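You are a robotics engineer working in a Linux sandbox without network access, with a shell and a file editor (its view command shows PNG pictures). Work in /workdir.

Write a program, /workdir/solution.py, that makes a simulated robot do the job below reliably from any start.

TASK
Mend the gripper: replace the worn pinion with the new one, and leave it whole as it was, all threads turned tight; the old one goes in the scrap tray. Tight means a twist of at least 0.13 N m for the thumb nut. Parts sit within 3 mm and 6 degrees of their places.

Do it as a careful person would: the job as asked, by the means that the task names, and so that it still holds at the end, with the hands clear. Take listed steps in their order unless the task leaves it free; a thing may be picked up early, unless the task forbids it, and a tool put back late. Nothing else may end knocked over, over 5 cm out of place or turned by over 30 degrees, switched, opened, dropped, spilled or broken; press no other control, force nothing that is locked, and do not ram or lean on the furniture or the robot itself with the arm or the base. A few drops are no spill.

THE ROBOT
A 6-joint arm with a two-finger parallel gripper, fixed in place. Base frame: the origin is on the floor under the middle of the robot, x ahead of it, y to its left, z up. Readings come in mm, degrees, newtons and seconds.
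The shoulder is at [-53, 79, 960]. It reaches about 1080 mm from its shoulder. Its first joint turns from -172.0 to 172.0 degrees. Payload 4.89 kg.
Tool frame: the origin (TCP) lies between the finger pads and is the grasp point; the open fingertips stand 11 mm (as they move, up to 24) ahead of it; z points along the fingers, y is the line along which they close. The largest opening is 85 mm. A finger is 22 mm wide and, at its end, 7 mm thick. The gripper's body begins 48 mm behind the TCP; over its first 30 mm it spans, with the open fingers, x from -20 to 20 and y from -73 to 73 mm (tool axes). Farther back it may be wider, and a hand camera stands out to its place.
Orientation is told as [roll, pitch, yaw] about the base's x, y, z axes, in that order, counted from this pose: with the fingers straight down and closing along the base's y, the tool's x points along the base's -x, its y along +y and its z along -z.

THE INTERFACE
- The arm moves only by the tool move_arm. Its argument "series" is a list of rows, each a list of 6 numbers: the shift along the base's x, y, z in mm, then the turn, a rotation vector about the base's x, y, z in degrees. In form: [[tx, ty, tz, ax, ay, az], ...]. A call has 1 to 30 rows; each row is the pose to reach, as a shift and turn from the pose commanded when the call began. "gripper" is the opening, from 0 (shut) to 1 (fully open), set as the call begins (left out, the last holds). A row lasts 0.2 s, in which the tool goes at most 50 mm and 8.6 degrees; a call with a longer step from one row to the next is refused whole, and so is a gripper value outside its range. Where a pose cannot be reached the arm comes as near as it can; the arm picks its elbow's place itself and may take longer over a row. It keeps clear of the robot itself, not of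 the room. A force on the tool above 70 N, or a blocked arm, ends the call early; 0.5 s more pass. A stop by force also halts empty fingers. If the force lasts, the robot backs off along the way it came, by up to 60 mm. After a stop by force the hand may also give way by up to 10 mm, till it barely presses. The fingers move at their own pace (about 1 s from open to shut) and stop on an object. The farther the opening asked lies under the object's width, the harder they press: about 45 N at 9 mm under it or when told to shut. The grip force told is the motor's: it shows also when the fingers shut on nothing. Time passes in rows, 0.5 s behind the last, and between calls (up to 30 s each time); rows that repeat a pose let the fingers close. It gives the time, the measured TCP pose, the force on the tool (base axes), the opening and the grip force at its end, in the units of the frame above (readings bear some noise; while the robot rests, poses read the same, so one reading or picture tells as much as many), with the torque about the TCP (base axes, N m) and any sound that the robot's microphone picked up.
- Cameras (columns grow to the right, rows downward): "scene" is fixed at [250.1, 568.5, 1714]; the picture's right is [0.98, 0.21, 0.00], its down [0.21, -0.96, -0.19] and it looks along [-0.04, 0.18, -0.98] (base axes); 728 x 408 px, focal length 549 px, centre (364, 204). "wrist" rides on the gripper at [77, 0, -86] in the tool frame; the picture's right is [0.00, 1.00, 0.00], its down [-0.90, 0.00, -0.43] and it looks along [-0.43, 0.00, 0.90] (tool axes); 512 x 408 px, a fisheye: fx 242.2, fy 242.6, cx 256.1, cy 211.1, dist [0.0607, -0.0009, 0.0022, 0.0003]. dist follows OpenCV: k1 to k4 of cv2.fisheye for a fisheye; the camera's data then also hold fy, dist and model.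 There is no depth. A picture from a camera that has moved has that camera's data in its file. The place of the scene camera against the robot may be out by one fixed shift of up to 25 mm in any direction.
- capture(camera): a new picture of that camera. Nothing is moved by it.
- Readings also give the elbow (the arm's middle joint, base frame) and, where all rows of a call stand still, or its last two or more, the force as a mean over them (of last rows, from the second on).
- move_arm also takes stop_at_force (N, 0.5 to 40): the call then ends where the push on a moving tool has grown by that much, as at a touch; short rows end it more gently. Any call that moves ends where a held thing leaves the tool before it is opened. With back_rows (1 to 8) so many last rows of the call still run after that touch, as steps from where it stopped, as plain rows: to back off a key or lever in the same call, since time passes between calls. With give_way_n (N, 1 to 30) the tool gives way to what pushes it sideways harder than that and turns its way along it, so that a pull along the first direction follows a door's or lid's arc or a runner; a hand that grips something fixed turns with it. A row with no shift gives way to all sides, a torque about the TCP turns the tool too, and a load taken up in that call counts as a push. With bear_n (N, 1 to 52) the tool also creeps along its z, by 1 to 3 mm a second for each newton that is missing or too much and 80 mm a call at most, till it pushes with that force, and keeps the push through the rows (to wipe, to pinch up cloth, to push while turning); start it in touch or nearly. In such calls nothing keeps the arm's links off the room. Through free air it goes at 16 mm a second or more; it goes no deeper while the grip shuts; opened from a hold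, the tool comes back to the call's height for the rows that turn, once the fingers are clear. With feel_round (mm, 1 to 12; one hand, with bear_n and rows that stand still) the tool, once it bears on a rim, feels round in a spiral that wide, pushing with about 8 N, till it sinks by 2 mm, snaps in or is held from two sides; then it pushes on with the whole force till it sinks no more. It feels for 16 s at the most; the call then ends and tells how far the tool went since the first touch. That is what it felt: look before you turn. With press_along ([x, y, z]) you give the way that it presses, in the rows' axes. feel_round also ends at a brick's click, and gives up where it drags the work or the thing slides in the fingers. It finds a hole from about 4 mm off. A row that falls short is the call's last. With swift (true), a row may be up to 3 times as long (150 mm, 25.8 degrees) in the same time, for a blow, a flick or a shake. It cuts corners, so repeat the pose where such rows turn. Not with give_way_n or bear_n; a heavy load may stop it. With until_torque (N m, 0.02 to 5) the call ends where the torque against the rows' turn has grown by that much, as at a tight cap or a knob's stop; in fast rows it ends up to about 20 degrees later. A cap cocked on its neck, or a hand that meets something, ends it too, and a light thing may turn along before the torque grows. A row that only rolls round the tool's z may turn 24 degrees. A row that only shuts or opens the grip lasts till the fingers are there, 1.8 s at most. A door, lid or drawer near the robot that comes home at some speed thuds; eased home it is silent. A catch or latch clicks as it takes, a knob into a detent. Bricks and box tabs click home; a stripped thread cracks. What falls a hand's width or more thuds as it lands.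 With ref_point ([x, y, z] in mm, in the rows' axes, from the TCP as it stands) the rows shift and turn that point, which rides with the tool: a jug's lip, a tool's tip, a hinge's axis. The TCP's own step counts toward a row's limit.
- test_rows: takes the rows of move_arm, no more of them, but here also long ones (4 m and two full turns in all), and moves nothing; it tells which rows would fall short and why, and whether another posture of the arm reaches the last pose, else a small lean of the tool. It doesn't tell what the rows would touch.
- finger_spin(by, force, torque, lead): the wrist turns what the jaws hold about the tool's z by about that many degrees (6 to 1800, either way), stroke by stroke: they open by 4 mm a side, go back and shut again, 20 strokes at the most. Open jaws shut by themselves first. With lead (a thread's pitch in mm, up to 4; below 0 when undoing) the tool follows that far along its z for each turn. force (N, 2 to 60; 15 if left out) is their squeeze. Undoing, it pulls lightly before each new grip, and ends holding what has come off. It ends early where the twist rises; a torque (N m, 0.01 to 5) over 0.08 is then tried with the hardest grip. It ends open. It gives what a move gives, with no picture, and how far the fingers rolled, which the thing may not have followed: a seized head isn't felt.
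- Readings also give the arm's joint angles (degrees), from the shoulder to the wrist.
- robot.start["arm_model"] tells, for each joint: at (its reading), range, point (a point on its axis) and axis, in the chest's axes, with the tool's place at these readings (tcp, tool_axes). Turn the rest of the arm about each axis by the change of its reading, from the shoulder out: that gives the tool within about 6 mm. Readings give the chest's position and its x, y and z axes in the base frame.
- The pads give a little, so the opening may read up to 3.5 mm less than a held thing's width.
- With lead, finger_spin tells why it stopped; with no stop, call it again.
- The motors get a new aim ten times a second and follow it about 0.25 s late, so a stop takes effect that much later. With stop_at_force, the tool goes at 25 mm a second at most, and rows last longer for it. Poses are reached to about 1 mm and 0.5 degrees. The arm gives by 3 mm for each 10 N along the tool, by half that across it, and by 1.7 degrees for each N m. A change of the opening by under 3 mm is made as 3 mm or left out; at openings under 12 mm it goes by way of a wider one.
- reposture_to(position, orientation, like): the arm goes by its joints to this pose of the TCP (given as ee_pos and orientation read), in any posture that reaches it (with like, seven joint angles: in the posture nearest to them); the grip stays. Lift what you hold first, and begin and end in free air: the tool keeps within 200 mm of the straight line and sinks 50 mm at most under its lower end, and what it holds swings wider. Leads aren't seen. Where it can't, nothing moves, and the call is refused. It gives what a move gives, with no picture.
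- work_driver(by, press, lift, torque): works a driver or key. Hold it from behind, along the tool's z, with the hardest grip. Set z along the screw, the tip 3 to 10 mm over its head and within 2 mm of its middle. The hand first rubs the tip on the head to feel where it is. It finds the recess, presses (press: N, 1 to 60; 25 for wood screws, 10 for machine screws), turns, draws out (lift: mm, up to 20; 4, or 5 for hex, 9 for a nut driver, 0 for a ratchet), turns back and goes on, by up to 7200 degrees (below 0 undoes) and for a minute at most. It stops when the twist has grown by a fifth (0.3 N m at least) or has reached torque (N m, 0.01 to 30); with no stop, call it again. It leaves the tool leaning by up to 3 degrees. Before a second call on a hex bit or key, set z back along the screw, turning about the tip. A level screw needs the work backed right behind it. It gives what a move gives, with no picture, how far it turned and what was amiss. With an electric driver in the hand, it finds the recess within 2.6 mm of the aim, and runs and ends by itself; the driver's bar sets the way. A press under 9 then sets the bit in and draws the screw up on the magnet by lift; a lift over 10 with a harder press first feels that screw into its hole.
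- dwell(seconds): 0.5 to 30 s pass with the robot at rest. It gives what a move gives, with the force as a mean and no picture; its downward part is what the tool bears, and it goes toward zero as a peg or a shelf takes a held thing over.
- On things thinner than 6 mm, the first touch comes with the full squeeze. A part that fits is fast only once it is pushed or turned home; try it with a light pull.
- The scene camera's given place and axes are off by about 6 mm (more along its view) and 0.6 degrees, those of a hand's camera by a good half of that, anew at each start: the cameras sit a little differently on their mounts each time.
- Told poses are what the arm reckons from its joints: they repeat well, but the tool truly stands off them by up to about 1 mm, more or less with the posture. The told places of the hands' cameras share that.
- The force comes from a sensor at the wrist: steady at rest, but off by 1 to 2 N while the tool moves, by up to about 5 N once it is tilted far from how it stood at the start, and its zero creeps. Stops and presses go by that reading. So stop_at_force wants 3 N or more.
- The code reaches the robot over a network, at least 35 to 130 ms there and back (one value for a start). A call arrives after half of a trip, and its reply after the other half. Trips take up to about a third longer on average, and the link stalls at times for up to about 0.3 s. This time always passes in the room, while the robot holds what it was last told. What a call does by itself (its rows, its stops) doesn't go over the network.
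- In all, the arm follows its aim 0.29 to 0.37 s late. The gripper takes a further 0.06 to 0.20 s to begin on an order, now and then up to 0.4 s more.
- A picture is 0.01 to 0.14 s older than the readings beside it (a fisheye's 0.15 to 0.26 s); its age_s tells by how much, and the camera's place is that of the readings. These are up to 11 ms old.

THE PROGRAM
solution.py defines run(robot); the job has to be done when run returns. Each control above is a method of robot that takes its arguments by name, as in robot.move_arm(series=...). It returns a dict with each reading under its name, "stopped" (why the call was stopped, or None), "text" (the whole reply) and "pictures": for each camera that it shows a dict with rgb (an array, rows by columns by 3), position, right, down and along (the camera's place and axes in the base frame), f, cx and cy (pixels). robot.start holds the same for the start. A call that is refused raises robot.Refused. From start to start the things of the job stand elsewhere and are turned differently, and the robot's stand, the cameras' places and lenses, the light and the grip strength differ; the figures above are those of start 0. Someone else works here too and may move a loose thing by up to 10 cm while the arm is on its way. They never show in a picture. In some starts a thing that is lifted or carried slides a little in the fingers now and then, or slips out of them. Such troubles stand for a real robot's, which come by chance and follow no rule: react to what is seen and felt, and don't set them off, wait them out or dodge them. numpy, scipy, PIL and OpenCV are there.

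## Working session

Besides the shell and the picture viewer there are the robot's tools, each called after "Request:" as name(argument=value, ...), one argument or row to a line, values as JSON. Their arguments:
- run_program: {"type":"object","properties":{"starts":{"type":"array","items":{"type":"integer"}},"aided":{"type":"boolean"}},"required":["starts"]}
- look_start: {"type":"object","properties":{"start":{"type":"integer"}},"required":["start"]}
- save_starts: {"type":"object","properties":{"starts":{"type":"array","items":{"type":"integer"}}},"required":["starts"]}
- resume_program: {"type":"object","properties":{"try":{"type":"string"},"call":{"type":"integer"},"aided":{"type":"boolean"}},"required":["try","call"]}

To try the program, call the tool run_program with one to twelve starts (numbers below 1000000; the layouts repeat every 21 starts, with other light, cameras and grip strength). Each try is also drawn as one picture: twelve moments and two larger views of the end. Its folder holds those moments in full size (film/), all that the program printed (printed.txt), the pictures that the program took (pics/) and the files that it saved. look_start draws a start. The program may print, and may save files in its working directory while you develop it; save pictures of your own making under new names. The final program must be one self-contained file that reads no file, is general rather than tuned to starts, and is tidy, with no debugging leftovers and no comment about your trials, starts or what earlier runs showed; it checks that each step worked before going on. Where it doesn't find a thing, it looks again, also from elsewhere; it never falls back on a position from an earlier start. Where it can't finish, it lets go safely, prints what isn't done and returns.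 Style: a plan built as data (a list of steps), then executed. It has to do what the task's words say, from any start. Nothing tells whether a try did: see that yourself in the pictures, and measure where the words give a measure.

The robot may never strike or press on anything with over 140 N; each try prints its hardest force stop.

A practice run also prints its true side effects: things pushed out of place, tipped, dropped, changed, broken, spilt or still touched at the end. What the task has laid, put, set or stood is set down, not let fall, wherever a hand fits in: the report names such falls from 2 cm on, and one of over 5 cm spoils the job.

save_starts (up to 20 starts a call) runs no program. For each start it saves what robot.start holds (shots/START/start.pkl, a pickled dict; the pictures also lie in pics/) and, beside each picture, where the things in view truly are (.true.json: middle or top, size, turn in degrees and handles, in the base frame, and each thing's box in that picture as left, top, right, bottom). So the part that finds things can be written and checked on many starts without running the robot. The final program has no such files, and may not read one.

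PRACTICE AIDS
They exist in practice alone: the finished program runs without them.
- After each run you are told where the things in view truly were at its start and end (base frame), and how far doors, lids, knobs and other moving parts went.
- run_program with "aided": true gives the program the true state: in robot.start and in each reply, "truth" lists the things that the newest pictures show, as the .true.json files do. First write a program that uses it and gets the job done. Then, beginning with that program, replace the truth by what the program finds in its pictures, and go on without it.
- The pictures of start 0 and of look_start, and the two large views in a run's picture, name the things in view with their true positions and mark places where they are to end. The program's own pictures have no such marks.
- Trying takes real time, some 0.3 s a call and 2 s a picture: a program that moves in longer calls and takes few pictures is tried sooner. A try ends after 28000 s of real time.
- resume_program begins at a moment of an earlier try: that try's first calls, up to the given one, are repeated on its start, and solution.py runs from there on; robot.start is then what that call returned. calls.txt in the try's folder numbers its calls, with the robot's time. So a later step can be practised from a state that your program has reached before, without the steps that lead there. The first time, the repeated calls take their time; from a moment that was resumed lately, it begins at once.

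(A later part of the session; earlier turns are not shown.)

Request:
run_program(
  starts=[0,1,2,3],
  aided=true,
)

```text
start 0: the program ran to its end; ended at 88 s after 56 calls; force stops 0; side effects: none; picture: runs/015_start0/film.png
truly, at the start (base frame, mm): new pinion middle [141.0, 609.0, 751.0], turned 129.0 degrees; gear cover middle [210.0, 770.0, 835.0], turned 0.0 degrees; toothed slide middle [219.0, 775.0, 835.0], turned -180.0 degrees; thumb nut middle [132.0, 770.0, 850.0], turned 0.0 degrees; gripper finger middle [171.0, 770.0, 876.0], turned 0.0 degrees; thumb nut middle [288.0, 770.0, 850.0], turned 0.0 degrees; gripper finger middle [249.0, 770.0, 876.0], turned -180.0 degrees; scrap tray top [353.0, 766.0, 744.0], turned 94.0 degrees
truly, at the end (base frame, mm): new pinion middle [141.0, 609.0, 751.0], turned 129.0 degrees; gear cover middle [210.0, 770.0, 835.0], turned 0.0 degrees; toothed slide middle [219.0, 775.0, 835.0], turned -180.0 degrees; thumb nut middle [132.0, 770.0, 850.0], turned 0.0 degrees; gripper finger middle [171.0, 770.0, 876.0], turned 0.0 degrees; thumb nut middle [288.0, 770.0, 850.0], turned 0.0 degrees; gripper finger middle [249.0, 770.0, 876.0], turned -180.0 degrees; leaflet middle [96.0, 1033.0, 873.0], turned 16.0 degrees; scrap tray middle [353.0, 766.0, 752.0], turned 94.0 degrees
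Stopped: the tray was not found. Not done: survey; remove left finger; remove right finger; unscrew left nut; unscrew right nut; remove cover; scrap worn pinion; put_in new pinion; put_in cover; screw_on left nut; screw_on right nut; click_on left finger; click_on right finger; check
clock 87.7

start 1: the program ran to its end; ended at 91 s after 57 calls; force stops 0; side effects: none; picture: runs/015_start1/film.png
truly, at the start (base frame, mm): new pinion middle [25.0, 796.0, 751.0], turned 143.0 degrees; gear cover middle [210.0, 870.0, 835.0], turned 0.0 degrees; thumb nut middle [132.0, 870.0, 850.0], turned 0.0 degrees; gripper finger middle [171.0, 870.0, 876.0], turned 0.0 degrees; thumb nut middle [288.0, 870.0, 850.0], turned 0.0 degrees; gripper finger middle [249.0, 870.0, 876.0], turned -180.0 degrees; scrap tray top [460.0, 760.0, 744.0], turned 0.0 degrees; scrap tray middle [460.0, 760.0, 752.0], turned 0.0 degrees
truly, at the end (base frame, mm): new pinion middle [25.0, 796.0, 751.0], turned 143.0 degrees; gear cover middle [210.0, 870.0, 835.0], turned 0.0 degrees; toothed slide middle [219.0, 875.0, 835.0], turned -180.0 degrees; thumb nut middle [132.0, 870.0, 850.0], turned 0.0 degrees; gripper finger middle [171.0, 870.0, 876.0], turned 0.0 degrees; thumb nut middle [288.0, 870.0, 850.0], turned 0.0 degrees; gripper finger middle [249.0, 870.0, 876.0], turned -180.0 degrees; scrap tray top [460.0, 760.0, 744.0], turned 0.0 degrees; leaflet middle [137.0, 1106.0, 873.0], turned -2.0 degrees; scrap tray middle [460.0, 760.0, 752.0], turned 0.0 degrees
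Stopped: the tray was not found. Not done: survey; remove left finger; remove right finger; unscrew left nut; unscrew right nut; remove cover; scrap worn pinion; put_in new pinion; put_in cover; screw_on left nut; screw_on right nut; click_on left finger; click_on right finger; check
clock 91.0

start 2: the program ran to its end; ended at 82 s after 53 calls; force stops 0; side effects: none; picture: runs/015_start2/film.png
truly, at the start (base frame, mm): new pinion middle [246.0, 850.0, 751.0], turned 117.0 degrees; gear cover middle [310.0, 770.0, 835.0], turned 0.0 degrees; toothed slide middle [319.0, 775.0, 835.0], turned -180.0 degrees; thumb nut middle [232.0, 770.0, 850.0], turned 0.0 degrees; gripper finger middle [271.0, 770.0, 876.0], turned 0.0 degrees; thumb nut middle [388.0, 770.0, 850.0], turned 0.0 degrees; gripper finger middle [349.0, 770.0, 876.0], turned -180.0 degrees; scrap tray top [560.0, 660.0, 744.0], turned 0.0 degrees
truly, at the end (base frame, mm): new pinion middle [246.0, 850.0, 751.0], turned 117.0 degrees; gear cover middle [310.0, 770.0, 835.0], turned 0.0 degrees; toothed slide middle [319.0, 775.0, 835.0], turned -180.0 degrees; thumb nut middle [232.0, 770.0, 850.0], turned 0.0 degrees; gripper finger middle [271.0, 770.0, 876.0], turned 0.0 degrees; thumb nut middle [388.0, 770.0, 850.0], turned 0.0 degrees; gripper finger middle [349.0, 770.0, 876.0], turned -180.0 degrees; scrap tray top [560.0, 660.0, 744.0], turned 0.0 degrees; leaflet middle [273.0, 1056.0, 873.0], turned 15.0 degrees; scrap tray middle [560.0, 660.0, 752.0], turned 0.0 degrees
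Stopped: the tray was not found. Not done: survey; remove left finger; remove right finger; unscrew left nut; unscrew right nut; remove cover; scrap worn pinion; put_in new pinion; put_in cover; screw_on left nut; screw_on right nut; click_on left finger; click_on right finger; check
clock 81.5

start 3: the program ran to its end; ended at 87 s after 56 calls; force stops 0; side effects: none; picture: runs/015_start3/film.png
truly, at the start (base frame, mm): new pinion middle [70.0, 689.0, 751.0], turned -178.0 degrees; gear cover middle [210.0, 820.0, 835.0], turned 0.0 degrees; thumb nut middle [132.0, 820.0, 850.0], turned 0.0 degrees; gripper finger middle [171.0, 820.0, 876.0], turned 0.0 degrees; thumb nut middle [288.0, 820.0, 850.0], turned 0.0 degrees; gripper finger middle [249.0, 820.0, 876.0], turned -180.0 degrees; scrap tray top [372.0, 804.0, 744.0], turned -158.0 degrees
truly, at the end (base frame, mm): new pinion middle [70.0, 689.0, 751.0], turned -178.0 degrees; gear cover middle [210.0, 820.0, 835.0], turned 0.0 degrees; toothed slide middle [219.0, 825.0, 835.0], turned -180.0 degrees; thumb nut middle [132.0, 820.0, 850.0], turned 0.0 degrees; gripper finger middle [171.0, 820.0, 876.0], turned 0.0 degrees; thumb nut middle [288.0, 820.0, 850.0], turned 0.0 degrees; gripper finger middle [249.0, 820.0, 876.0], turned -180.0 degrees; leaflet middle [277.0, 1071.0, 873.0], turned -3.0 degrees; scrap tray middle [372.0, 804.0, 752.0], turned -158.0 degrees; tennis ball middle [562.0, 777.0, 777.0], turned 23.0 degrees; blue dish middle [562.0, 777.0, 751.0], turned 23.0 degrees
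Stopped: the tray was not found. Not done: survey; remove left finger; remove right finger; unscrew left nut; unscrew right nut; remove cover; scrap worn pinion; put_in new pinion; put_in cover; screw_on left nut; screw_on right nut; click_on left finger; click_on right finger; check
clock 86.7
```

```bash
cd /workdir && wc -l src/*.py devwrap.py dev.py && cat src/a_geom.py src/b_models.py
```

```text
  151 src/a_geom.py
  116 src/b_models.py
  270 src/c_view.py
  152 src/d_arm.py
  151 src/e_bench.py
  224 src/f_eyes.py
  139 src/g_hands.py
  219 src/h_job.py
   63 devwrap.py
   35 dev.py
 1520 total
"""Mend the gripper on the bench: strip it, swap the worn pinion for the new one, rebuild it.

Lengths are in mm, angles in degrees and forces in N. A pose is a 4 x 4 matrix.
"""
from copy import copy
from functools import lru_cache
from typing import NamedTuple

import cv2
import numpy as np
from scipy import ndimage
from scipy.spatial import ConvexHull
from scipy.spatial.transform import Rotation


# ---------------------------------------------------------------- poses

def rot(vector):
    return Rotation.from_rotvec(vector, degrees=True).as_matrix()


def rotvec(matrix):
    return Rotation.from_matrix(matrix[:3, :3]).as_rotvec(degrees=True)


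def frame(x=0.0, y=0.0, z=0.0, rx=0.0, ry=0.0, rz=0.0):
    """A turn by rz about z, then a tilt by the rotation vector (rx, ry), then a shift."""
    pose = np.eye(4)
    pose[:3, :3] = rot([rx, ry, 0.0]) @ rot([0.0, 0.0, rz])
    pose[:3, 3] = x, y, z
    return pose


def unframe(pose):
    """The six numbers from which frame() makes this pose."""
    axis = np.cross([0.0, 0.0, 1.0], pose[:3, 2])
    sine = np.linalg.norm(axis)
    axis = axis / sine if sine > 1e-9 else np.array([1.0, 0.0, 0.0])
    tilt = axis * np.degrees(np.arctan2(sine, pose[2, 2]))
    flat = rot(-tilt) @ pose[:3, :3]
    return np.array([*pose[:3, 3], *tilt[:2], np.degrees(np.arctan2(flat[1, 0], flat[0, 0]))])


def inv(pose):
    return np.linalg.inv(pose)


def carry(pose, points):
    return np.asarray(points, float) @ pose[:3, :3].T + pose[:3, 3]


def wrap(angle, period=360.0):
    return (angle + period / 2) % period - period / 2


def tilt_of(pose):
    return np.degrees(np.arccos(np.clip(pose[2, 2], -1.0, 1.0)))


def apart(a, b):
    """Horizontal distance between two poses."""
    return np.linalg.norm(a[:2, 3] - b[:2, 3])


# ---------------------------------------------------------------- shapes

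def disc(radius, count=20):
    angles = np.arange(count) * 2 * np.pi / count
    return radius / np.cos(np.pi / count) ** 0.5 * np.c_[np.cos(angles), np.sin(angles)]


def slab(length, width, radius=0.0, x=0.0):
    """A rectangle about (x, 0), with rounded corners if a radius is given."""
    steps = np.linspace(0, np.pi / 2, 4) if radius else np.zeros(1)
    signs = ((1, 1), (-1, 1), (-1, -1), (1, -1))
    return np.array([(x + sx * (length / 2 - radius) + radius * np.cos(a + k * np.pi / 2),
                      sy * (width / 2 - radius) + radius * np.sin(a + k * np.pi / 2))
                     for k, (sx, sy) in enumerate(signs) for a in steps])


def level(outline, z):
    return np.c_[outline, np.full(len(outline), z)]


def prism(outline, low, high):
    return np.vstack([level(outline, low), level(outline, high)])


class Solid:
    """The convex hull of some corners; weight tells how much its edges count in a fit."""

    def __init__(self, corners, colour="dark", weight=1.0):
        self.corners, self.colour, self.weight = np.asarray(corners, float), colour, weight
        self.middle = self.corners.mean(0)
        hull = ConvexHull(self.corners)
        normals = hull.equations[:, :3]
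        edges = []
        for face, (triangle, neighbours) in enumerate(zip(hull.simplices, hull.neighbors)):
            for k, other in enumerate(neighbours):
                start, end = self.corners[np.delete(triangle, k)]
                length = np.linalg.norm(end - start)
                if other > face and length > 0.5 and normals[face] @ normals[other] < 0.99999:
                    count = max(1, round(length / 2))
                    edges += [(start + (end - start) * (n + 0.5) / count, (end - start) / length,
                               normals[face], normals[other], self.middle) for n in range(count)]
        self.edges = np.array(edges)
        planes = np.unique(hull.equations.round(5), axis=0)
        self.normals, self.offsets = planes[:, :3], -planes[:, 3]

    def span(self, points, ways, margin=0.0):
        """Where the lines points + t * ways enter and leave the solid, grown by a margin."""
        gaps = self.offsets + margin - points @ self.normals.T
        rates = ways @ self.normals.T
        rates = np.where(np.abs(rates) < 1e-9, 1e-9, rates)
        steps = gaps / rates
        return (np.where(rates < 0, steps, -np.inf).max(-1),
                np.where(rates > 0, steps, np.inf).min(-1))

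    def hides(self, points, eye, margin):
        enter, leave = self.span(points, eye - points, margin)
        return np.maximum(enter, 0.0) < np.minimum(leave, 1.0)


class Shape:
    """Solids, listed from the bottom up."""

    def __init__(self, *solids):
        self.solids = solids
        self.corners = np.vstack([s.corners for s in solids])
        self.middle = (self.corners.min(0) + self.corners.max(0)) / 2
        owners = [s for s in solids if s.weight for _ in s.edges]
        self.edges = np.vstack([s.edges for s in solids if s.weight])
        self.weights = np.array([s.weight for s in owners])
        self.dark = np.array([s.colour == "dark" for s in owners])

    def at(self, pose, weight=1.0):
        return [Solid(carry(pose, s.corners), s.colour, s.weight * weight) for s in self.solids]

    def hides(self, points, eye, margin):
        return np.any([s.hides(points, eye, margin) for s in self.solids], axis=0)

    def outline(self, eye):
        """Indices of the edge samples that show as edges from this eye."""
        points = self.edges[:, 0]
        sight = eye - points
        sight /= np.linalg.norm(sight, axis=1, keepdims=True)
        first, second = np.einsum("ij,ikj->ki", sight, self.edges[:, 2:4])
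        sharp = np.einsum("ij,ij->i", self.edges[:, 2], self.edges[:, 3]) < 0.6
        rim = first * second < 0
        shown = np.flatnonzero(rim | sharp & (np.minimum(first, second) > 0.2) & ~self.dark)
        return shown[~self.hides(points[shown] + 0.5 * sight[shown], eye, -0.01)]


# ---------------------------------------------------------------- the parts
# Each has its origin in the middle of its underside. The stand's origin is the gearbox floor.

STAND_HEIGHT = 75.0
COVER_TOP = 28.0
KNOB_TOP = 41.0
STUD_X = 78.0
POST_X = 40.0
TOOTH_PITCH = 360 / 14
TOOTH_HEIGHT = 10.0
TRAY_FLOOR = 4.0


def mark(outline, z, weight=1.0):
    return Solid(prism(outline, z, z + 0.05), "dark", weight)


def pinion_shape(colour):
    return Shape(Solid(prism(disc(14.5), 0, TOOTH_HEIGHT), colour, 0),
                 Solid(prism(disc(8), TOOTH_HEIGHT, 23), colour), mark(disc(3, 12), 23, 3))


NUT = Shape(Solid(prism(disc(10.9), 0, 15), "brass"), mark(disc(3.1, 12), 15, 2))
NEW_PINION = pinion_shape("grey")
WORN_PINION = pinion_shape("brown")
FINGER = Shape(Solid([*prism(slab(20, 21.7), 0, 25), *level(slab(7.5, 18, x=6.25), 66)]),
               Solid(prism(slab(2, 17, x=11), 38.3, 65.2), "orange"))
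COVER = Shape(Solid(prism(slab(184, 56, 7.5), 0, COVER_TOP), "grey"),
              *[mark(slab(38, 13.6, x=x), COVER_TOP) for x in (-POST_X, POST_X)],
              *[mark(disc(3.5, 12) + (x, 0), COVER_TOP) for x in (-STUD_X, STUD_X)],
              Solid(prism(slab(25.7, 25.7, 2.5), COVER_TOP, KNOB_TOP - 0.3)))
STAND = Shape(Solid(prism(slab(120, 100), -STAND_HEIGHT, -69), "blue"),
              Solid(prism(disc(28, 12), -69, -22)),
              Solid(prism(slab(184, 56), -22, 0)))
GEARBOX = Shape(*STAND.solids, Solid(prism(slab(184, 56), 0, 0.1), "grey"),
                Solid(prism(slab(130, 50), 0, 11), "grey"),
                *[Solid(prism(slab(20, 30, x=x), 11, 24), "grey") for x in (-POST_X, POST_X)],
                *[Solid(prism(slab(12, 12, x=x), 24, 40), "grey") for x in (-POST_X, POST_X)],
                *[Solid(prism(slab(6, 6, x=x), 0, 37), "grey") for x in (-STUD_X, STUD_X)])
WHOLE = Shape(*STAND.at(frame(), 0), *COVER.solids,
              *NUT.at(frame(-STUD_X, 0, COVER_TOP)), *NUT.at(frame(STUD_X, 0, COVER_TOP)),
              *FINGER.at(frame(-POST_X, 0, COVER_TOP), 0.3),
              *FINGER.at(frame(POST_X, 0, COVER_TOP, rz=180), 0.3))
TRAY = Shape(Solid(prism(slab(120, 100, 6), 0, TRAY_FLOOR), "red", 0),
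             *[Solid(prism(slab(4, 100, x=x), 0, 25), "red") for x in (-58, 58)],
             *[Solid(prism(slab(120, 4) + (0, y), 0, 25), "red") for y in (-48, 48)])


def tip_reach(opening):
    """How far the fingertips stand ahead of the TCP."""
    return np.sqrt(57.15 ** 2 - (opening / 2 - 5) ** 2) - 33.0


@lru_cache(maxsize=None)
def hand_shape(opening, with_camera=True):
    """The gripper in the hand's frame: origin at the TCP, z up its fingers, y across its jaws."""
    tip, gap = -tip_reach(opening), opening / 2

    def link(half_width, side, *outline):
        return Solid([(x, side * y, z) for x in (-half_width, half_width) for y, z in outline])

    solids = [piece for side in (-1, 1) for piece in (
        link(11, side, (gap, tip), (gap + 7, tip), (gap + 13, tip + 38), (gap, tip + 38)),
        link(14, side, (gap + 1, tip + 38), (gap + 16, tip + 37), (gap + 33, tip + 52),
             (gap + 33, tip + 64), (gap + 1, tip + 58)),
        link(20, side, (gap + 1, tip + 48), (gap + 15, tip + 48), (73, 65), (73, 90), (5, 90)))]
    solids.append(Solid(prism(disc(39, 12), 64, 110)))
    if with_camera:
        solids.append(Solid(prism(slab(60, 50, x=-80), 70, 110)))
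    return Shape(*solids)


@lru_cache(maxsize=None)
def cloud(shape):
    """Points all over a shape, for telling how near it comes to other things."""
    points = []
    for solid in shape.solids:
        axes = [np.arange(low + 1, high, 7.0)
                for low, high in zip(solid.corners.min(0), solid.corners.max(0))]
        grid = np.stack(np.meshgrid(*axes), -1).reshape(-1, 3)
        depth = (solid.offsets - grid @ solid.normals.T).min(1, initial=np.inf)
        points += [solid.corners, solid.edges[::3, 0], grid[(depth > 0) & (depth < 7)]]
    return np.vstack(points)


class Kind(NamedTuple):
    shape: Shape
    cues: tuple      # (colour, width) of the blobs that give it away
    width: float     # between the jaws
    grasp: float     # height of the TCP over its underside
    turns: tuple     # the hand's possible turns against it, the best first
    period: float    # the turn after which it is the same again
    entry: float     # height over its seat at which it is free of its mount


PINION_TURNS = tuple(k * TOOTH_PITCH for k in range(14))
KINDS = {
    "finger": Kind(FINGER, (("dark", 24),), 22, 29, (180, 0), 360, 12),
    "nut": Kind(NUT, (("brass", 22),), 21, 26, tuple(range(0, 360, 15)), 1, 9),
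    "cover": Kind(COVER, (("grey", 56), ("dark", 26)), 26, 53, (0, 180), 180, 40),
    "worn pinion": Kind(WORN_PINION, (("brown", 28),), 15.5, 36, PINION_TURNS, TOOTH_PITCH, 24),
    "new pinion": Kind(NEW_PINION, (("grey", 30),), 15.5, 36, PINION_TURNS, TOOTH_PITCH, 24),
    "tray": Kind(TRAY, (("red", 100),), 0, 0, (), 180, 0),
}
SEATS = {
    "left finger": frame(-POST_X, 0, COVER_TOP),
    "right finger": frame(POST_X, 0, COVER_TOP, rz=180),
    "left nut": frame(-STUD_X, 0, COVER_TOP),
    "right nut": frame(STUD_X, 0, COVER_TOP),
    "cover": frame(),
    "worn pinion": frame(),
    "new pinion": frame(),
    "tray": frame(),
}
```

```bash
cd /workdir && cat src/c_view.py src/d_arm.py
```

```text
# ---------------------------------------------------------------- pictures

COLOURS = ("other", "wood", "dark", "grey", "brass", "brown", "orange", "red", "blue")


def name_colours(rgb):
    """Each pixel's index in COLOURS, judged against the bench's wood to cancel the lighting."""
    logs = np.log(cv2.GaussianBlur(rgb, (0, 0), 0.7) + 6)
    tones = np.dstack([logs.mean(2), logs[..., 0] - logs[..., 1], logs[..., 1] - logs[..., 2]])
    lit = tones[tones[..., 0] > 3.8]
    counts, reds, yellows = np.histogram2d(lit[:, 1], lit[:, 2], (30, 40), ((0, 0.6), (0.15, 0.95)))
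    counts = ndimage.gaussian_filter(counts, 1.5)
    peaks = np.argwhere((counts == ndimage.maximum_filter(counts, 5)) & (counts >= counts.max() / 8))
    i, j = peaks[peaks[:, 1].argmax()]
    wood = lit[(np.abs(lit[:, 1] - reds[i]) < 0.08) & (np.abs(lit[:, 2] - yellows[j]) < 0.1)]
    light, red, yellow = np.moveaxis(tones - (np.median(wood, 0) if len(wood) else 0), 2, 0)
    rules = (("orange", (red > 0.4) & (yellow > 0.12)), ("red", red > 0.4),
             ("blue", (red < -0.33) & (yellow < -0.55) & (light > -1.9)),
             ("brass", (red > -0.05) & (yellow > 0.42)),
             ("brown", (red > 0.1) & (yellow > 0.08) & (light < -0.4)),
             ("grey", (red + yellow < -0.25) & (red > -0.33) & (light > -0.9)),
             ("dark", (light < -1.15) | (red + yellow < -0.25) & (light <= -0.9)),
             ("wood", (np.abs(red) < 0.12) & (np.abs(yellow) < 0.2)))
    return np.select([test for _, test in rules], [COLOURS.index(name) for name, _ in rules])


class View:
    """A picture with its lens, the pose of its camera and, for the wrist's, that of the hand."""

    def __init__(self, picture, hand=None, opening=0.0):
        self.rgb = np.asarray(picture["rgb"], np.float32)
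        self.colours = name_colours(self.rgb)
        self.size = np.array(self.rgb.shape[1::-1])
        self.focal = np.array([picture["f"], picture.get("fy", picture["f"])])
        self.centre = np.array([picture["cx"], picture["cy"]])
        self.bend = picture["dist"] if picture.get("model") == "fisheye" else None
        u, _, vt = np.linalg.svd(np.array([picture[k] for k in ("right", "down", "along")]).T)
        self.camera = frame(*picture["position"])
        self.camera[:3, :3] = u @ vt
        self.hand = hand
        self.blockers = [] if hand is None else [(hand_shape(round(opening), False), hand)]

    def from_hand(self):
        """The same picture, with the hand's frame in place of the base's."""
        view = copy(self)
        view.camera, view.hand = inv(self.hand) @ self.camera, frame()
        view.blockers = [(self.blockers[0][0], frame())]
        return view

    def stretch(self, angle):
        return np.polyval([*self.bend[::-1], 1.0], angle ** 2)

    def pixels(self, points, camera=None):
        local = carry(inv(self.camera if camera is None else camera), points)
        flat, depth = local[..., :2], local[..., 2:]
        if self.bend is None:
            return self.centre + self.focal * flat / np.maximum(depth, 1.0)
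        radius = np.linalg.norm(flat, axis=-1, keepdims=True) + 1e-9
        angle = np.minimum(np.arctan2(radius, depth), 1.6)
        return self.centre + self.focal * flat / radius * angle * self.stretch(angle)

    def rays(self, pixels):
        flat = (np.asarray(pixels, float) - self.centre) / self.focal
        radius = np.linalg.norm(flat, axis=-1, keepdims=True) + 1e-9
        angle = np.arctan(radius)
        if self.bend is not None:
            for _ in range(8):
                angle = radius / self.stretch(angle)
        local = np.concatenate([flat / radius * np.sin(angle), np.cos(angle)], -1)
        return local @ self.camera[:3, :3].T

    def on_level(self, pixels, z):
        rays, eye = self.rays(pixels), self.camera[:3, 3]
        return eye + rays * (z - eye[2]) / np.minimum(rays[..., 2:], -1e-3)

    def inside(self, pixels, margin=0.0):
        within = np.all((pixels >= margin) & (pixels <= self.size - 1 - margin), axis=-1)
        if self.bend is not None:
            within &= np.linalg.norm(pixels - self.centre, axis=-1) < 1.1 * self.focal[0] - margin
        return within

    def paint(self, shape, pose, corner=(0, 0), size=None):
        """The shape's colours as this camera would see them, within a window."""
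        width, height = self.size if size is None else size
        canvas = np.zeros((height, width), np.uint8)
        eye = carry(inv(pose), self.camera[:3, 3])
        middles = np.array([s.middle for s in shape.solids])
        covered = np.zeros(len(middles), bool)
        for k, solid in enumerate(shape.solids):
            if not covered[k]:
                points = np.vstack([solid.corners, solid.edges[::8, 0]])
                pixels = np.round((self.pixels(carry(pose, points)) - corner) * 8)
                cv2.fillConvexPoly(canvas, cv2.convexHull(pixels.astype(np.int32)),
                                   COLOURS.index(solid.colour), shift=3)
            covered |= solid.hides(middles, eye, -0.01)
        return canvas

    def clear(self, others=(), by_colour=False):
        """The pixels that show neither the hand nor the given (shape, pose) pairs.

        With by_colour, a pixel over one of these stays clear if its colour isn't theirs.
        """
        taken = ~self.inside(np.stack(np.meshgrid(*map(np.arange, self.size)), -1))
        explained = np.zeros_like(taken)
        for shape, pose in self.blockers:
            taken |= self.paint(shape, pose) > 0
        for shape, pose in others:
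            canvas = self.paint(shape, pose)
            if not by_colour:
                taken |= canvas > 0
                continue
            for index in {COLOURS.index(solid.colour) for solid in shape.solids}:
                near = cv2.dilate((canvas == index).astype(np.uint8), np.ones((5, 5))) > 0
                explained |= near & (self.colours == index)
        return ~ndimage.binary_dilation(taken, iterations=2) & ~explained

    def likeness(self, shape, pose, clear, slack):
        """Slides the shape's picture by up to slack pixels; gives the best score and its pose."""
        pixels = self.pixels(carry(pose, shape.corners))
        rim = max(2, int(0.12 * np.ptp(pixels, axis=0).min()))
        corner = np.floor(pixels.min(0)).astype(int) - 2 * rim
        size = np.ceil(pixels.max(0)).astype(int) + 2 * rim - corner
        if size.max() > 600 or not self.inside(pixels.mean(0)):
            return 0.0, pose
        canvas = self.paint(shape, pose, corner, size)
        ring = ndimage.binary_dilation(canvas > 0, iterations=rim) & (canvas == 0)
        columns, rows = (np.arange(c - slack, c + s + slack) for c, s in zip(corner, size))
        window = np.ix_(rows.clip(0, self.size[1] - 1), columns.clip(0, self.size[0] - 1))
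        seen, known = self.colours[window], clear[window]
        areas = np.bincount(canvas.ravel())[1:]
        shares = areas ** 0.7 / max((areas ** 0.7).sum(), 1)
        scores = np.zeros((2 * slack + 1,) * 2)
        for index in np.flatnonzero(areas) + 1:
            share = shares[index - 1]
            stencil = share * ((canvas == index) / areas[index - 1] - ring / ring.sum())
            evidence = np.where(known, seen == index, 0.25)
            scores += cv2.matchTemplate(evidence.astype(np.float32), stencil.astype(np.float32),
                                        cv2.TM_CCORR)
        shift = np.array(np.unravel_index(scores.argmax(), scores.shape))[::-1] - slack
        middle = carry(pose, shape.middle)
        moved = self.on_level(self.pixels(middle) + shift, middle[2])
        return scores.max(), frame(*(moved - middle)) @ pose

    def blobs(self, colour, width, clear):
        """Pixels at the middles of blobs of this colour and about this width, the plainest first."""
        field = ((self.colours == COLOURS.index(colour)) & clear).astype(np.float32)
        blur = max(1.5, 0.3 * width)
        field = cv2.GaussianBlur(field, (0, 0), blur) - cv2.GaussianBlur(field, (0, 0), 2.5 * blur)
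        peaks = np.argwhere((field == ndimage.maximum_filter(field, int(4 * blur))) & (field > 0.04))
        return peaks[np.argsort(-field[tuple(peaks.T)]), ::-1]

    def search(self, shape, cues, stances, wanted, others=()):
        """Looks for the shape at blobs of the cues' (colour, width) where wanted(point) holds.

        stances are its possible poses at x = y = 0. Returns (score, pose) pairs, the best first.
        """
        clear = self.clear(others, by_colour=True)
        middles = [carry(stance, shape.middle) for stance in stances]
        height = middles[0][2]
        scale = self.focal[0] / (self.camera[2, 3] - height)
        slack = int(0.5 * np.ptp(shape.corners, axis=0).max() * scale) + 2
        found = []
        for colour, width in cues:
            peaks = self.blobs(colour, width * scale, clear)
            for peak in [p for p in peaks if wanted(self.on_level(p, height))][:5]:
                tries = [self.likeness(shape, frame(*self.on_level(peak, middle[2]) - middle) @ stance,
                                       clear, slack) for stance, middle in zip(stances, middles)]
                tries.sort(key=lambda pair: -pair[0])
                found.append(max((self.likeness(shape, pose, clear, 4) for _, pose in tries[:4]),
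                                 key=lambda pair: pair[0]))
        return sorted((pair for pair in found if wanted(pair[1][:3, 3])), key=lambda pair: -pair[0])

    def find_edges(self, shape, pose, camera, blockers, reach):
        """Pairs each visible edge sample with the nearest strong edge of the picture."""
        eye = camera[:3, 3]
        shown = shape.outline(carry(inv(pose), eye))
        points = carry(pose, shape.edges[shown, 0])
        pixels = self.pixels(points, camera)
        runs = self.pixels(points + 0.1 * shape.edges[shown, 1] @ pose[:3, :3].T, camera) - pixels
        scale = np.linalg.norm(runs, axis=1) + 1e-9
        keep = self.inside(pixels, reach + 2)
        for other, place in (*self.blockers, *blockers):
            keep &= ~other.hides(carry(inv(place), points), carry(inv(place), eye), 1.0)
        if not keep.any():
            return np.zeros((0, 3)), np.zeros((0, 2)), np.zeros((0, 2)), np.zeros(0)
        shown, pixels, scale = shown[keep], pixels[keep], scale[keep]
        runs = runs[keep] / scale[:, None]
        normals = runs[:, ::-1] * [1, -1]
        outward = pixels - self.pixels(carry(pose, shape.edges[shown, 4]), camera)
        normals[np.einsum("ij,ij->i", normals, outward) < 0] *= -1
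        offsets = np.arange(-reach - 1, reach + 1.01, 0.5)
        line = pixels[:, None] + offsets[:, None] * normals[:, None]
        profile = sum(cv2.remap(self.rgb, (line + k * runs[:, None]).astype(np.float32), None,
                                cv2.INTER_CUBIC) for k in (-0.7, 0.0, 0.7)) / 3
        change = profile[:, 2:] - profile[:, :-2]
        slope = np.linalg.norm(change, axis=2) * ~(shape.dark[shown, None] & (change.sum(2) < 0))
        left, mid, right = slope[:, :-2], slope[:, 1:-1], slope[:, 2:]
        offsets = offsets[2:-2]
        merit = np.sqrt(mid) * (mid >= left) * (mid > right) * np.exp(-(offsets / reach) ** 2)
        best = np.arange(len(merit)), merit.argmax(1)
        left, mid, right = left[best], mid[best], right[best]
        shift = offsets[best[1]] + 0.25 * (right - left) / np.maximum(2 * mid - left - right, 1e-3)
        weights = (shape.weights[shown] * (merit[best] > 0) * mid ** 2 / (mid ** 2 + 15 ** 2)
                   * np.minimum(scale * 10, 1.0))
        shift = np.where(weights > 0, shift, 0.0)
        return shape.edges[shown, 0], pixels + shift[:, None] * normals, normals, weights


def fit_edges(arrange, spreads, reaches=(5, 3, 2, 2)):
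    """Finds the numbers for which the models' edges fall on the pictures' edges.

    arrange(numbers) lists (view, camera, shape, pose, blockers); spreads tells how far each number
    is expected from zero. Returns the numbers and the share of the edges that agree.
    """
    spreads = np.asarray(spreads, float)
    free = np.flatnonzero(spreads)
    numbers = np.zeros(len(spreads))

    def misses(values, pairs):
        return np.concatenate([
            np.einsum("ij,ij->i", view.pixels(carry(pose, points), camera) - found, normals)
            for (view, camera, _, pose, _), (points, found, normals, _)
            in zip(arrange(values), pairs)])

    for reach in reaches:
        pairs = [view.find_edges(shape, pose, camera, blockers, reach)
                 for view, camera, shape, pose, blockers in arrange(numbers)]
        weights = np.concatenate([pair[3] for pair in pairs])
        miss = misses(numbers, pairs)
        slopes = np.array([(misses(numbers + 0.01 * np.eye(len(numbers))[k], pairs) - miss) / 0.01
                           for k in free]).T
        step = np.zeros(len(free))
        for _ in range(6):
            trust = weights / (1 + ((miss + slopes @ step) / (0.25 * reach)) ** 2)
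            prior = spreads[free] ** -2.0
            step = -np.linalg.solve(slopes.T * trust @ slopes + np.diag(prior),
                                    slopes.T * trust @ miss + prior * numbers[free])
        numbers[free] += step
    agree = (np.abs(miss + slopes @ step) < 0.8) & (weights > 0.05)
    return numbers, agree.sum() / max(len(agree), 20)


def fit_pose(views, shape, pose, spreads, others=(), reaches=(5, 3, 2, 2)):
    """Refines a pose: shifts along the base's axes and turns about the shape's middle."""
    middle = frame(*carry(pose, shape.middle))

    def moved(numbers):
        return middle @ frame(*numbers) @ inv(middle) @ pose

    numbers, agreement = fit_edges(
        lambda x: [(view, view.camera, shape, moved(x), others) for view in views], spreads, reaches)
    return moved(numbers), agreement


def tooth_phase(view, pose):
    """The turn that brings a pinion model's teeth onto those in the picture, and how plain they are."""
    angles = np.radians(np.arange(0, 360, 2.0))
    rings = np.array([np.c_[r * np.cos(angles), r * np.sin(angles), np.full(len(angles), TOOTH_HEIGHT - 1)]
                      for r in (12.5, 13.5, 14.5)])
    points, eye = carry(pose, rings), view.camera[:3, 3]
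    shown = ~NEW_PINION.solids[-2].hides(rings, carry(inv(pose), eye), 0.5)
    for other, place in view.blockers:
        shown &= ~other.hides(carry(inv(place), points), carry(inv(place), eye), 1.0)
    blue = cv2.remap(view.rgb[..., 2], view.pixels(points).astype(np.float32), None, cv2.INTER_CUBIC)
    smooth = ndimage.gaussian_filter1d(np.array([blue * shown, shown], float), 8, mode="wrap")
    ripple = (blue - smooth[0] / np.maximum(smooth[1], 1e-3)) * shown
    wave = (ripple * np.exp(14j * (angles - np.pi / 2))).sum()
    return np.degrees(np.angle(wave)) / 14, abs(wave) / max(np.abs(ripple).sum(), 1e-3)


# ---------------------------------------------------------------- the arm
# An aim is the six numbers of frame() for the hand; its last, the yaw, may pass a half turn.

class Setback(Exception):
    """Something went wrong that another attempt may put right."""


class Slipped(Setback):
    """The held part has left the jaws."""


def raised(aim, height):
    return np.add(aim, (0, 0, height, 0, 0, 0))


def between(start, end, step=40.0, turn=7.5, roll=20.0):
    """Aims from just after start to end, spaced so that each is one row."""
    change = np.subtract(end, start)
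    tilt = np.linalg.norm(change[3:5])
    turning = np.hypot(tilt, change[5]) / turn
    if tilt < 1e-6 and np.abs(change[:3]).max() < 2 and np.abs(start[3:5]).max() < 0.5:
        turning = abs(change[5]) / roll
    count = int(max(1, np.ceil(np.linalg.norm(change[:3]) / step - 1e-6), np.ceil(turning - 1e-6)))
    return [start + change * (k + 1) / count for k in range(count)]


class Arm:
    """Motion in absolute aims, on top of the robot's relative rows."""

    STRETCH = 812.0
    ROLL = 168.0

    def __init__(self, robot):
        self.robot, self.reply = robot, robot.start
        chest = np.array(robot.start["chest axes"]).T
        self.shoulder = robot.start["chest position"] + chest @ robot.start["arm_model"]["point"][0]
        self.aim = self.where()
        self.opening = 85.0
        self.held_width = None

    def posture(self, aim):
        """How far the arm is stretched, how its last joint is rolled and how its first is swung."""
        pose = frame(*aim)
        wrist = carry(pose, (0, 0, 242)) - self.shoulder
        swing = np.arctan2(wrist[1], wrist[0]) - np.arcsin(134 / max(np.hypot(*wrist[:2]), 134))
        across = np.array([-np.sin(swing), np.cos(swing), 0.0])
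        link = np.cross(across, pose[:3, 2])
        link /= np.linalg.norm(link)
        x, y, _ = rot([*aim[3:5], 0.0]).T @ link
        swing = np.degrees(swing)
        roll = swing + wrap(np.degrees(np.arctan2(y, x)) - swing) - aim[5]
        return np.linalg.norm(wrist - 100 * link - 134 * across), roll, swing

    def aim_for(self, pose):
        """The aim for a pose of the hand, with the yaw that keeps the last joint in its range."""
        aim = unframe(pose)
        roll = self.posture(aim)[1]
        aim[5] += roll - wrap(roll)
        return aim

    def reaches(self, aim):
        stretch, roll, _ = self.posture(aim)
        return stretch <= self.STRETCH and abs(roll) <= self.ROLL

    def leaned(self, aim):
        """The aim with the fingers leaned outwards just enough for the arm to get there."""
        aim = np.array(aim, float)
        swing = np.radians(self.posture(aim)[2])
        for _ in range(80):
            if self.posture(aim)[0] <= self.STRETCH:
                break
            aim[3:5] += 0.5 * np.sin(swing), -0.5 * np.cos(swing)
        return aim

    def pose(self):
        pose = frame(*self.reply["ee_pos"])
        pose[:3, :3] = Rotation.from_euler("xyz", self.reply["orientation"], degrees=True).as_matrix()
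        return pose

    def where(self):
        return self.aim_for(self.pose())

    def heard(self, sound):
        return sound in str(self.reply.get("heard", ""))

    def follow(self, aims, opening=None, **options):
        """Runs through the aims, one a row. Tells whether it got to the last."""
        if opening is not None:
            self.opening, options["gripper"] = opening, opening / 85
            self.held_width = None
        for first in range(0, len(aims), 30):
            start, batch = frame(*self.aim), aims[first:first + 30]
            rows = [[*(aim[:3] - self.aim[:3]), *rotvec(frame(*aim) @ inv(start))] for aim in batch]
            self.reply = self.robot.move_arm(series=np.array(rows).tolist(), **options)
            options.pop("gripper", None)
            done = not self.reply["stopped"] and "out of reach" not in self.reply["text"]
            self.aim = np.array(batch[-1]) if done else self.where()
            if self.held_width and ("left the tool" in str(self.reply["stopped"])
                                    or self.reply["grip_width"] < self.held_width - 5):
                self.held_width = None
                raise Slipped("it slipped out of the jaws")
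            if not done:
                return False
        return True

    def go(self, *stops, opening=None, step=40.0):
        """Moves through free air, leaning where the arm's reach asks for it."""
        aims = [self.aim]
        for start, stop in zip((self.aim, *stops), stops):
            for aim in between(start, stop, step):
                aims += between(aims[-1], self.leaned(aim), 1.2 * step, 8.3)
        if not self.follow(aims[1:], opening):
            raise Setback("the arm was stopped on its way")

    def settle(self, aim, opening=None):
        """Goes to an aim in free air and takes out what the arm misses it by."""
        aim = self.leaned(aim)
        self.go(aim, opening=opening)
        for _ in range(3):
            miss = np.abs(self.where() - aim)
            if miss[:3].max() < 0.25 and miss[3:].max() < 0.2:
                break
            self.aim = self.where()
            self.go(aim)

    def feel(self, aim, force, gently=6.0):
        """Moves towards an aim, slowly over its last stretch. Tells whether it touched something."""
        way = aim - self.aim
        near = aim - way * min(1.0, gently / max(np.linalg.norm(way[:3]), 1e-6))
        aims = between(self.aim, near, 4.8) + between(near, aim, 1.2)
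        return not self.follow(aims, stop_at_force=force)

    def set_jaws(self, opening):
        self.follow([self.aim], opening)
        return self.reply["grip_width"]

    def grip(self, width):
        """Shuts the jaws on something that should be about this wide."""
        found = self.set_jaws(0)
        if abs(found - width) > 4:
            raise Setback(f"the jaws shut to {found:.0f} mm, not to about {width:.0f} mm")
        self.held_width = found

    def twist(self):
        """The torque on the hand about the vertical, averaged over a few readings."""
        readings = [self.reply["moment"][2]]
        for _ in range(3):
            self.reply = self.robot.dwell(seconds=0.5)
            readings.append(self.reply["moment"][2])
        return np.mean(readings)
```

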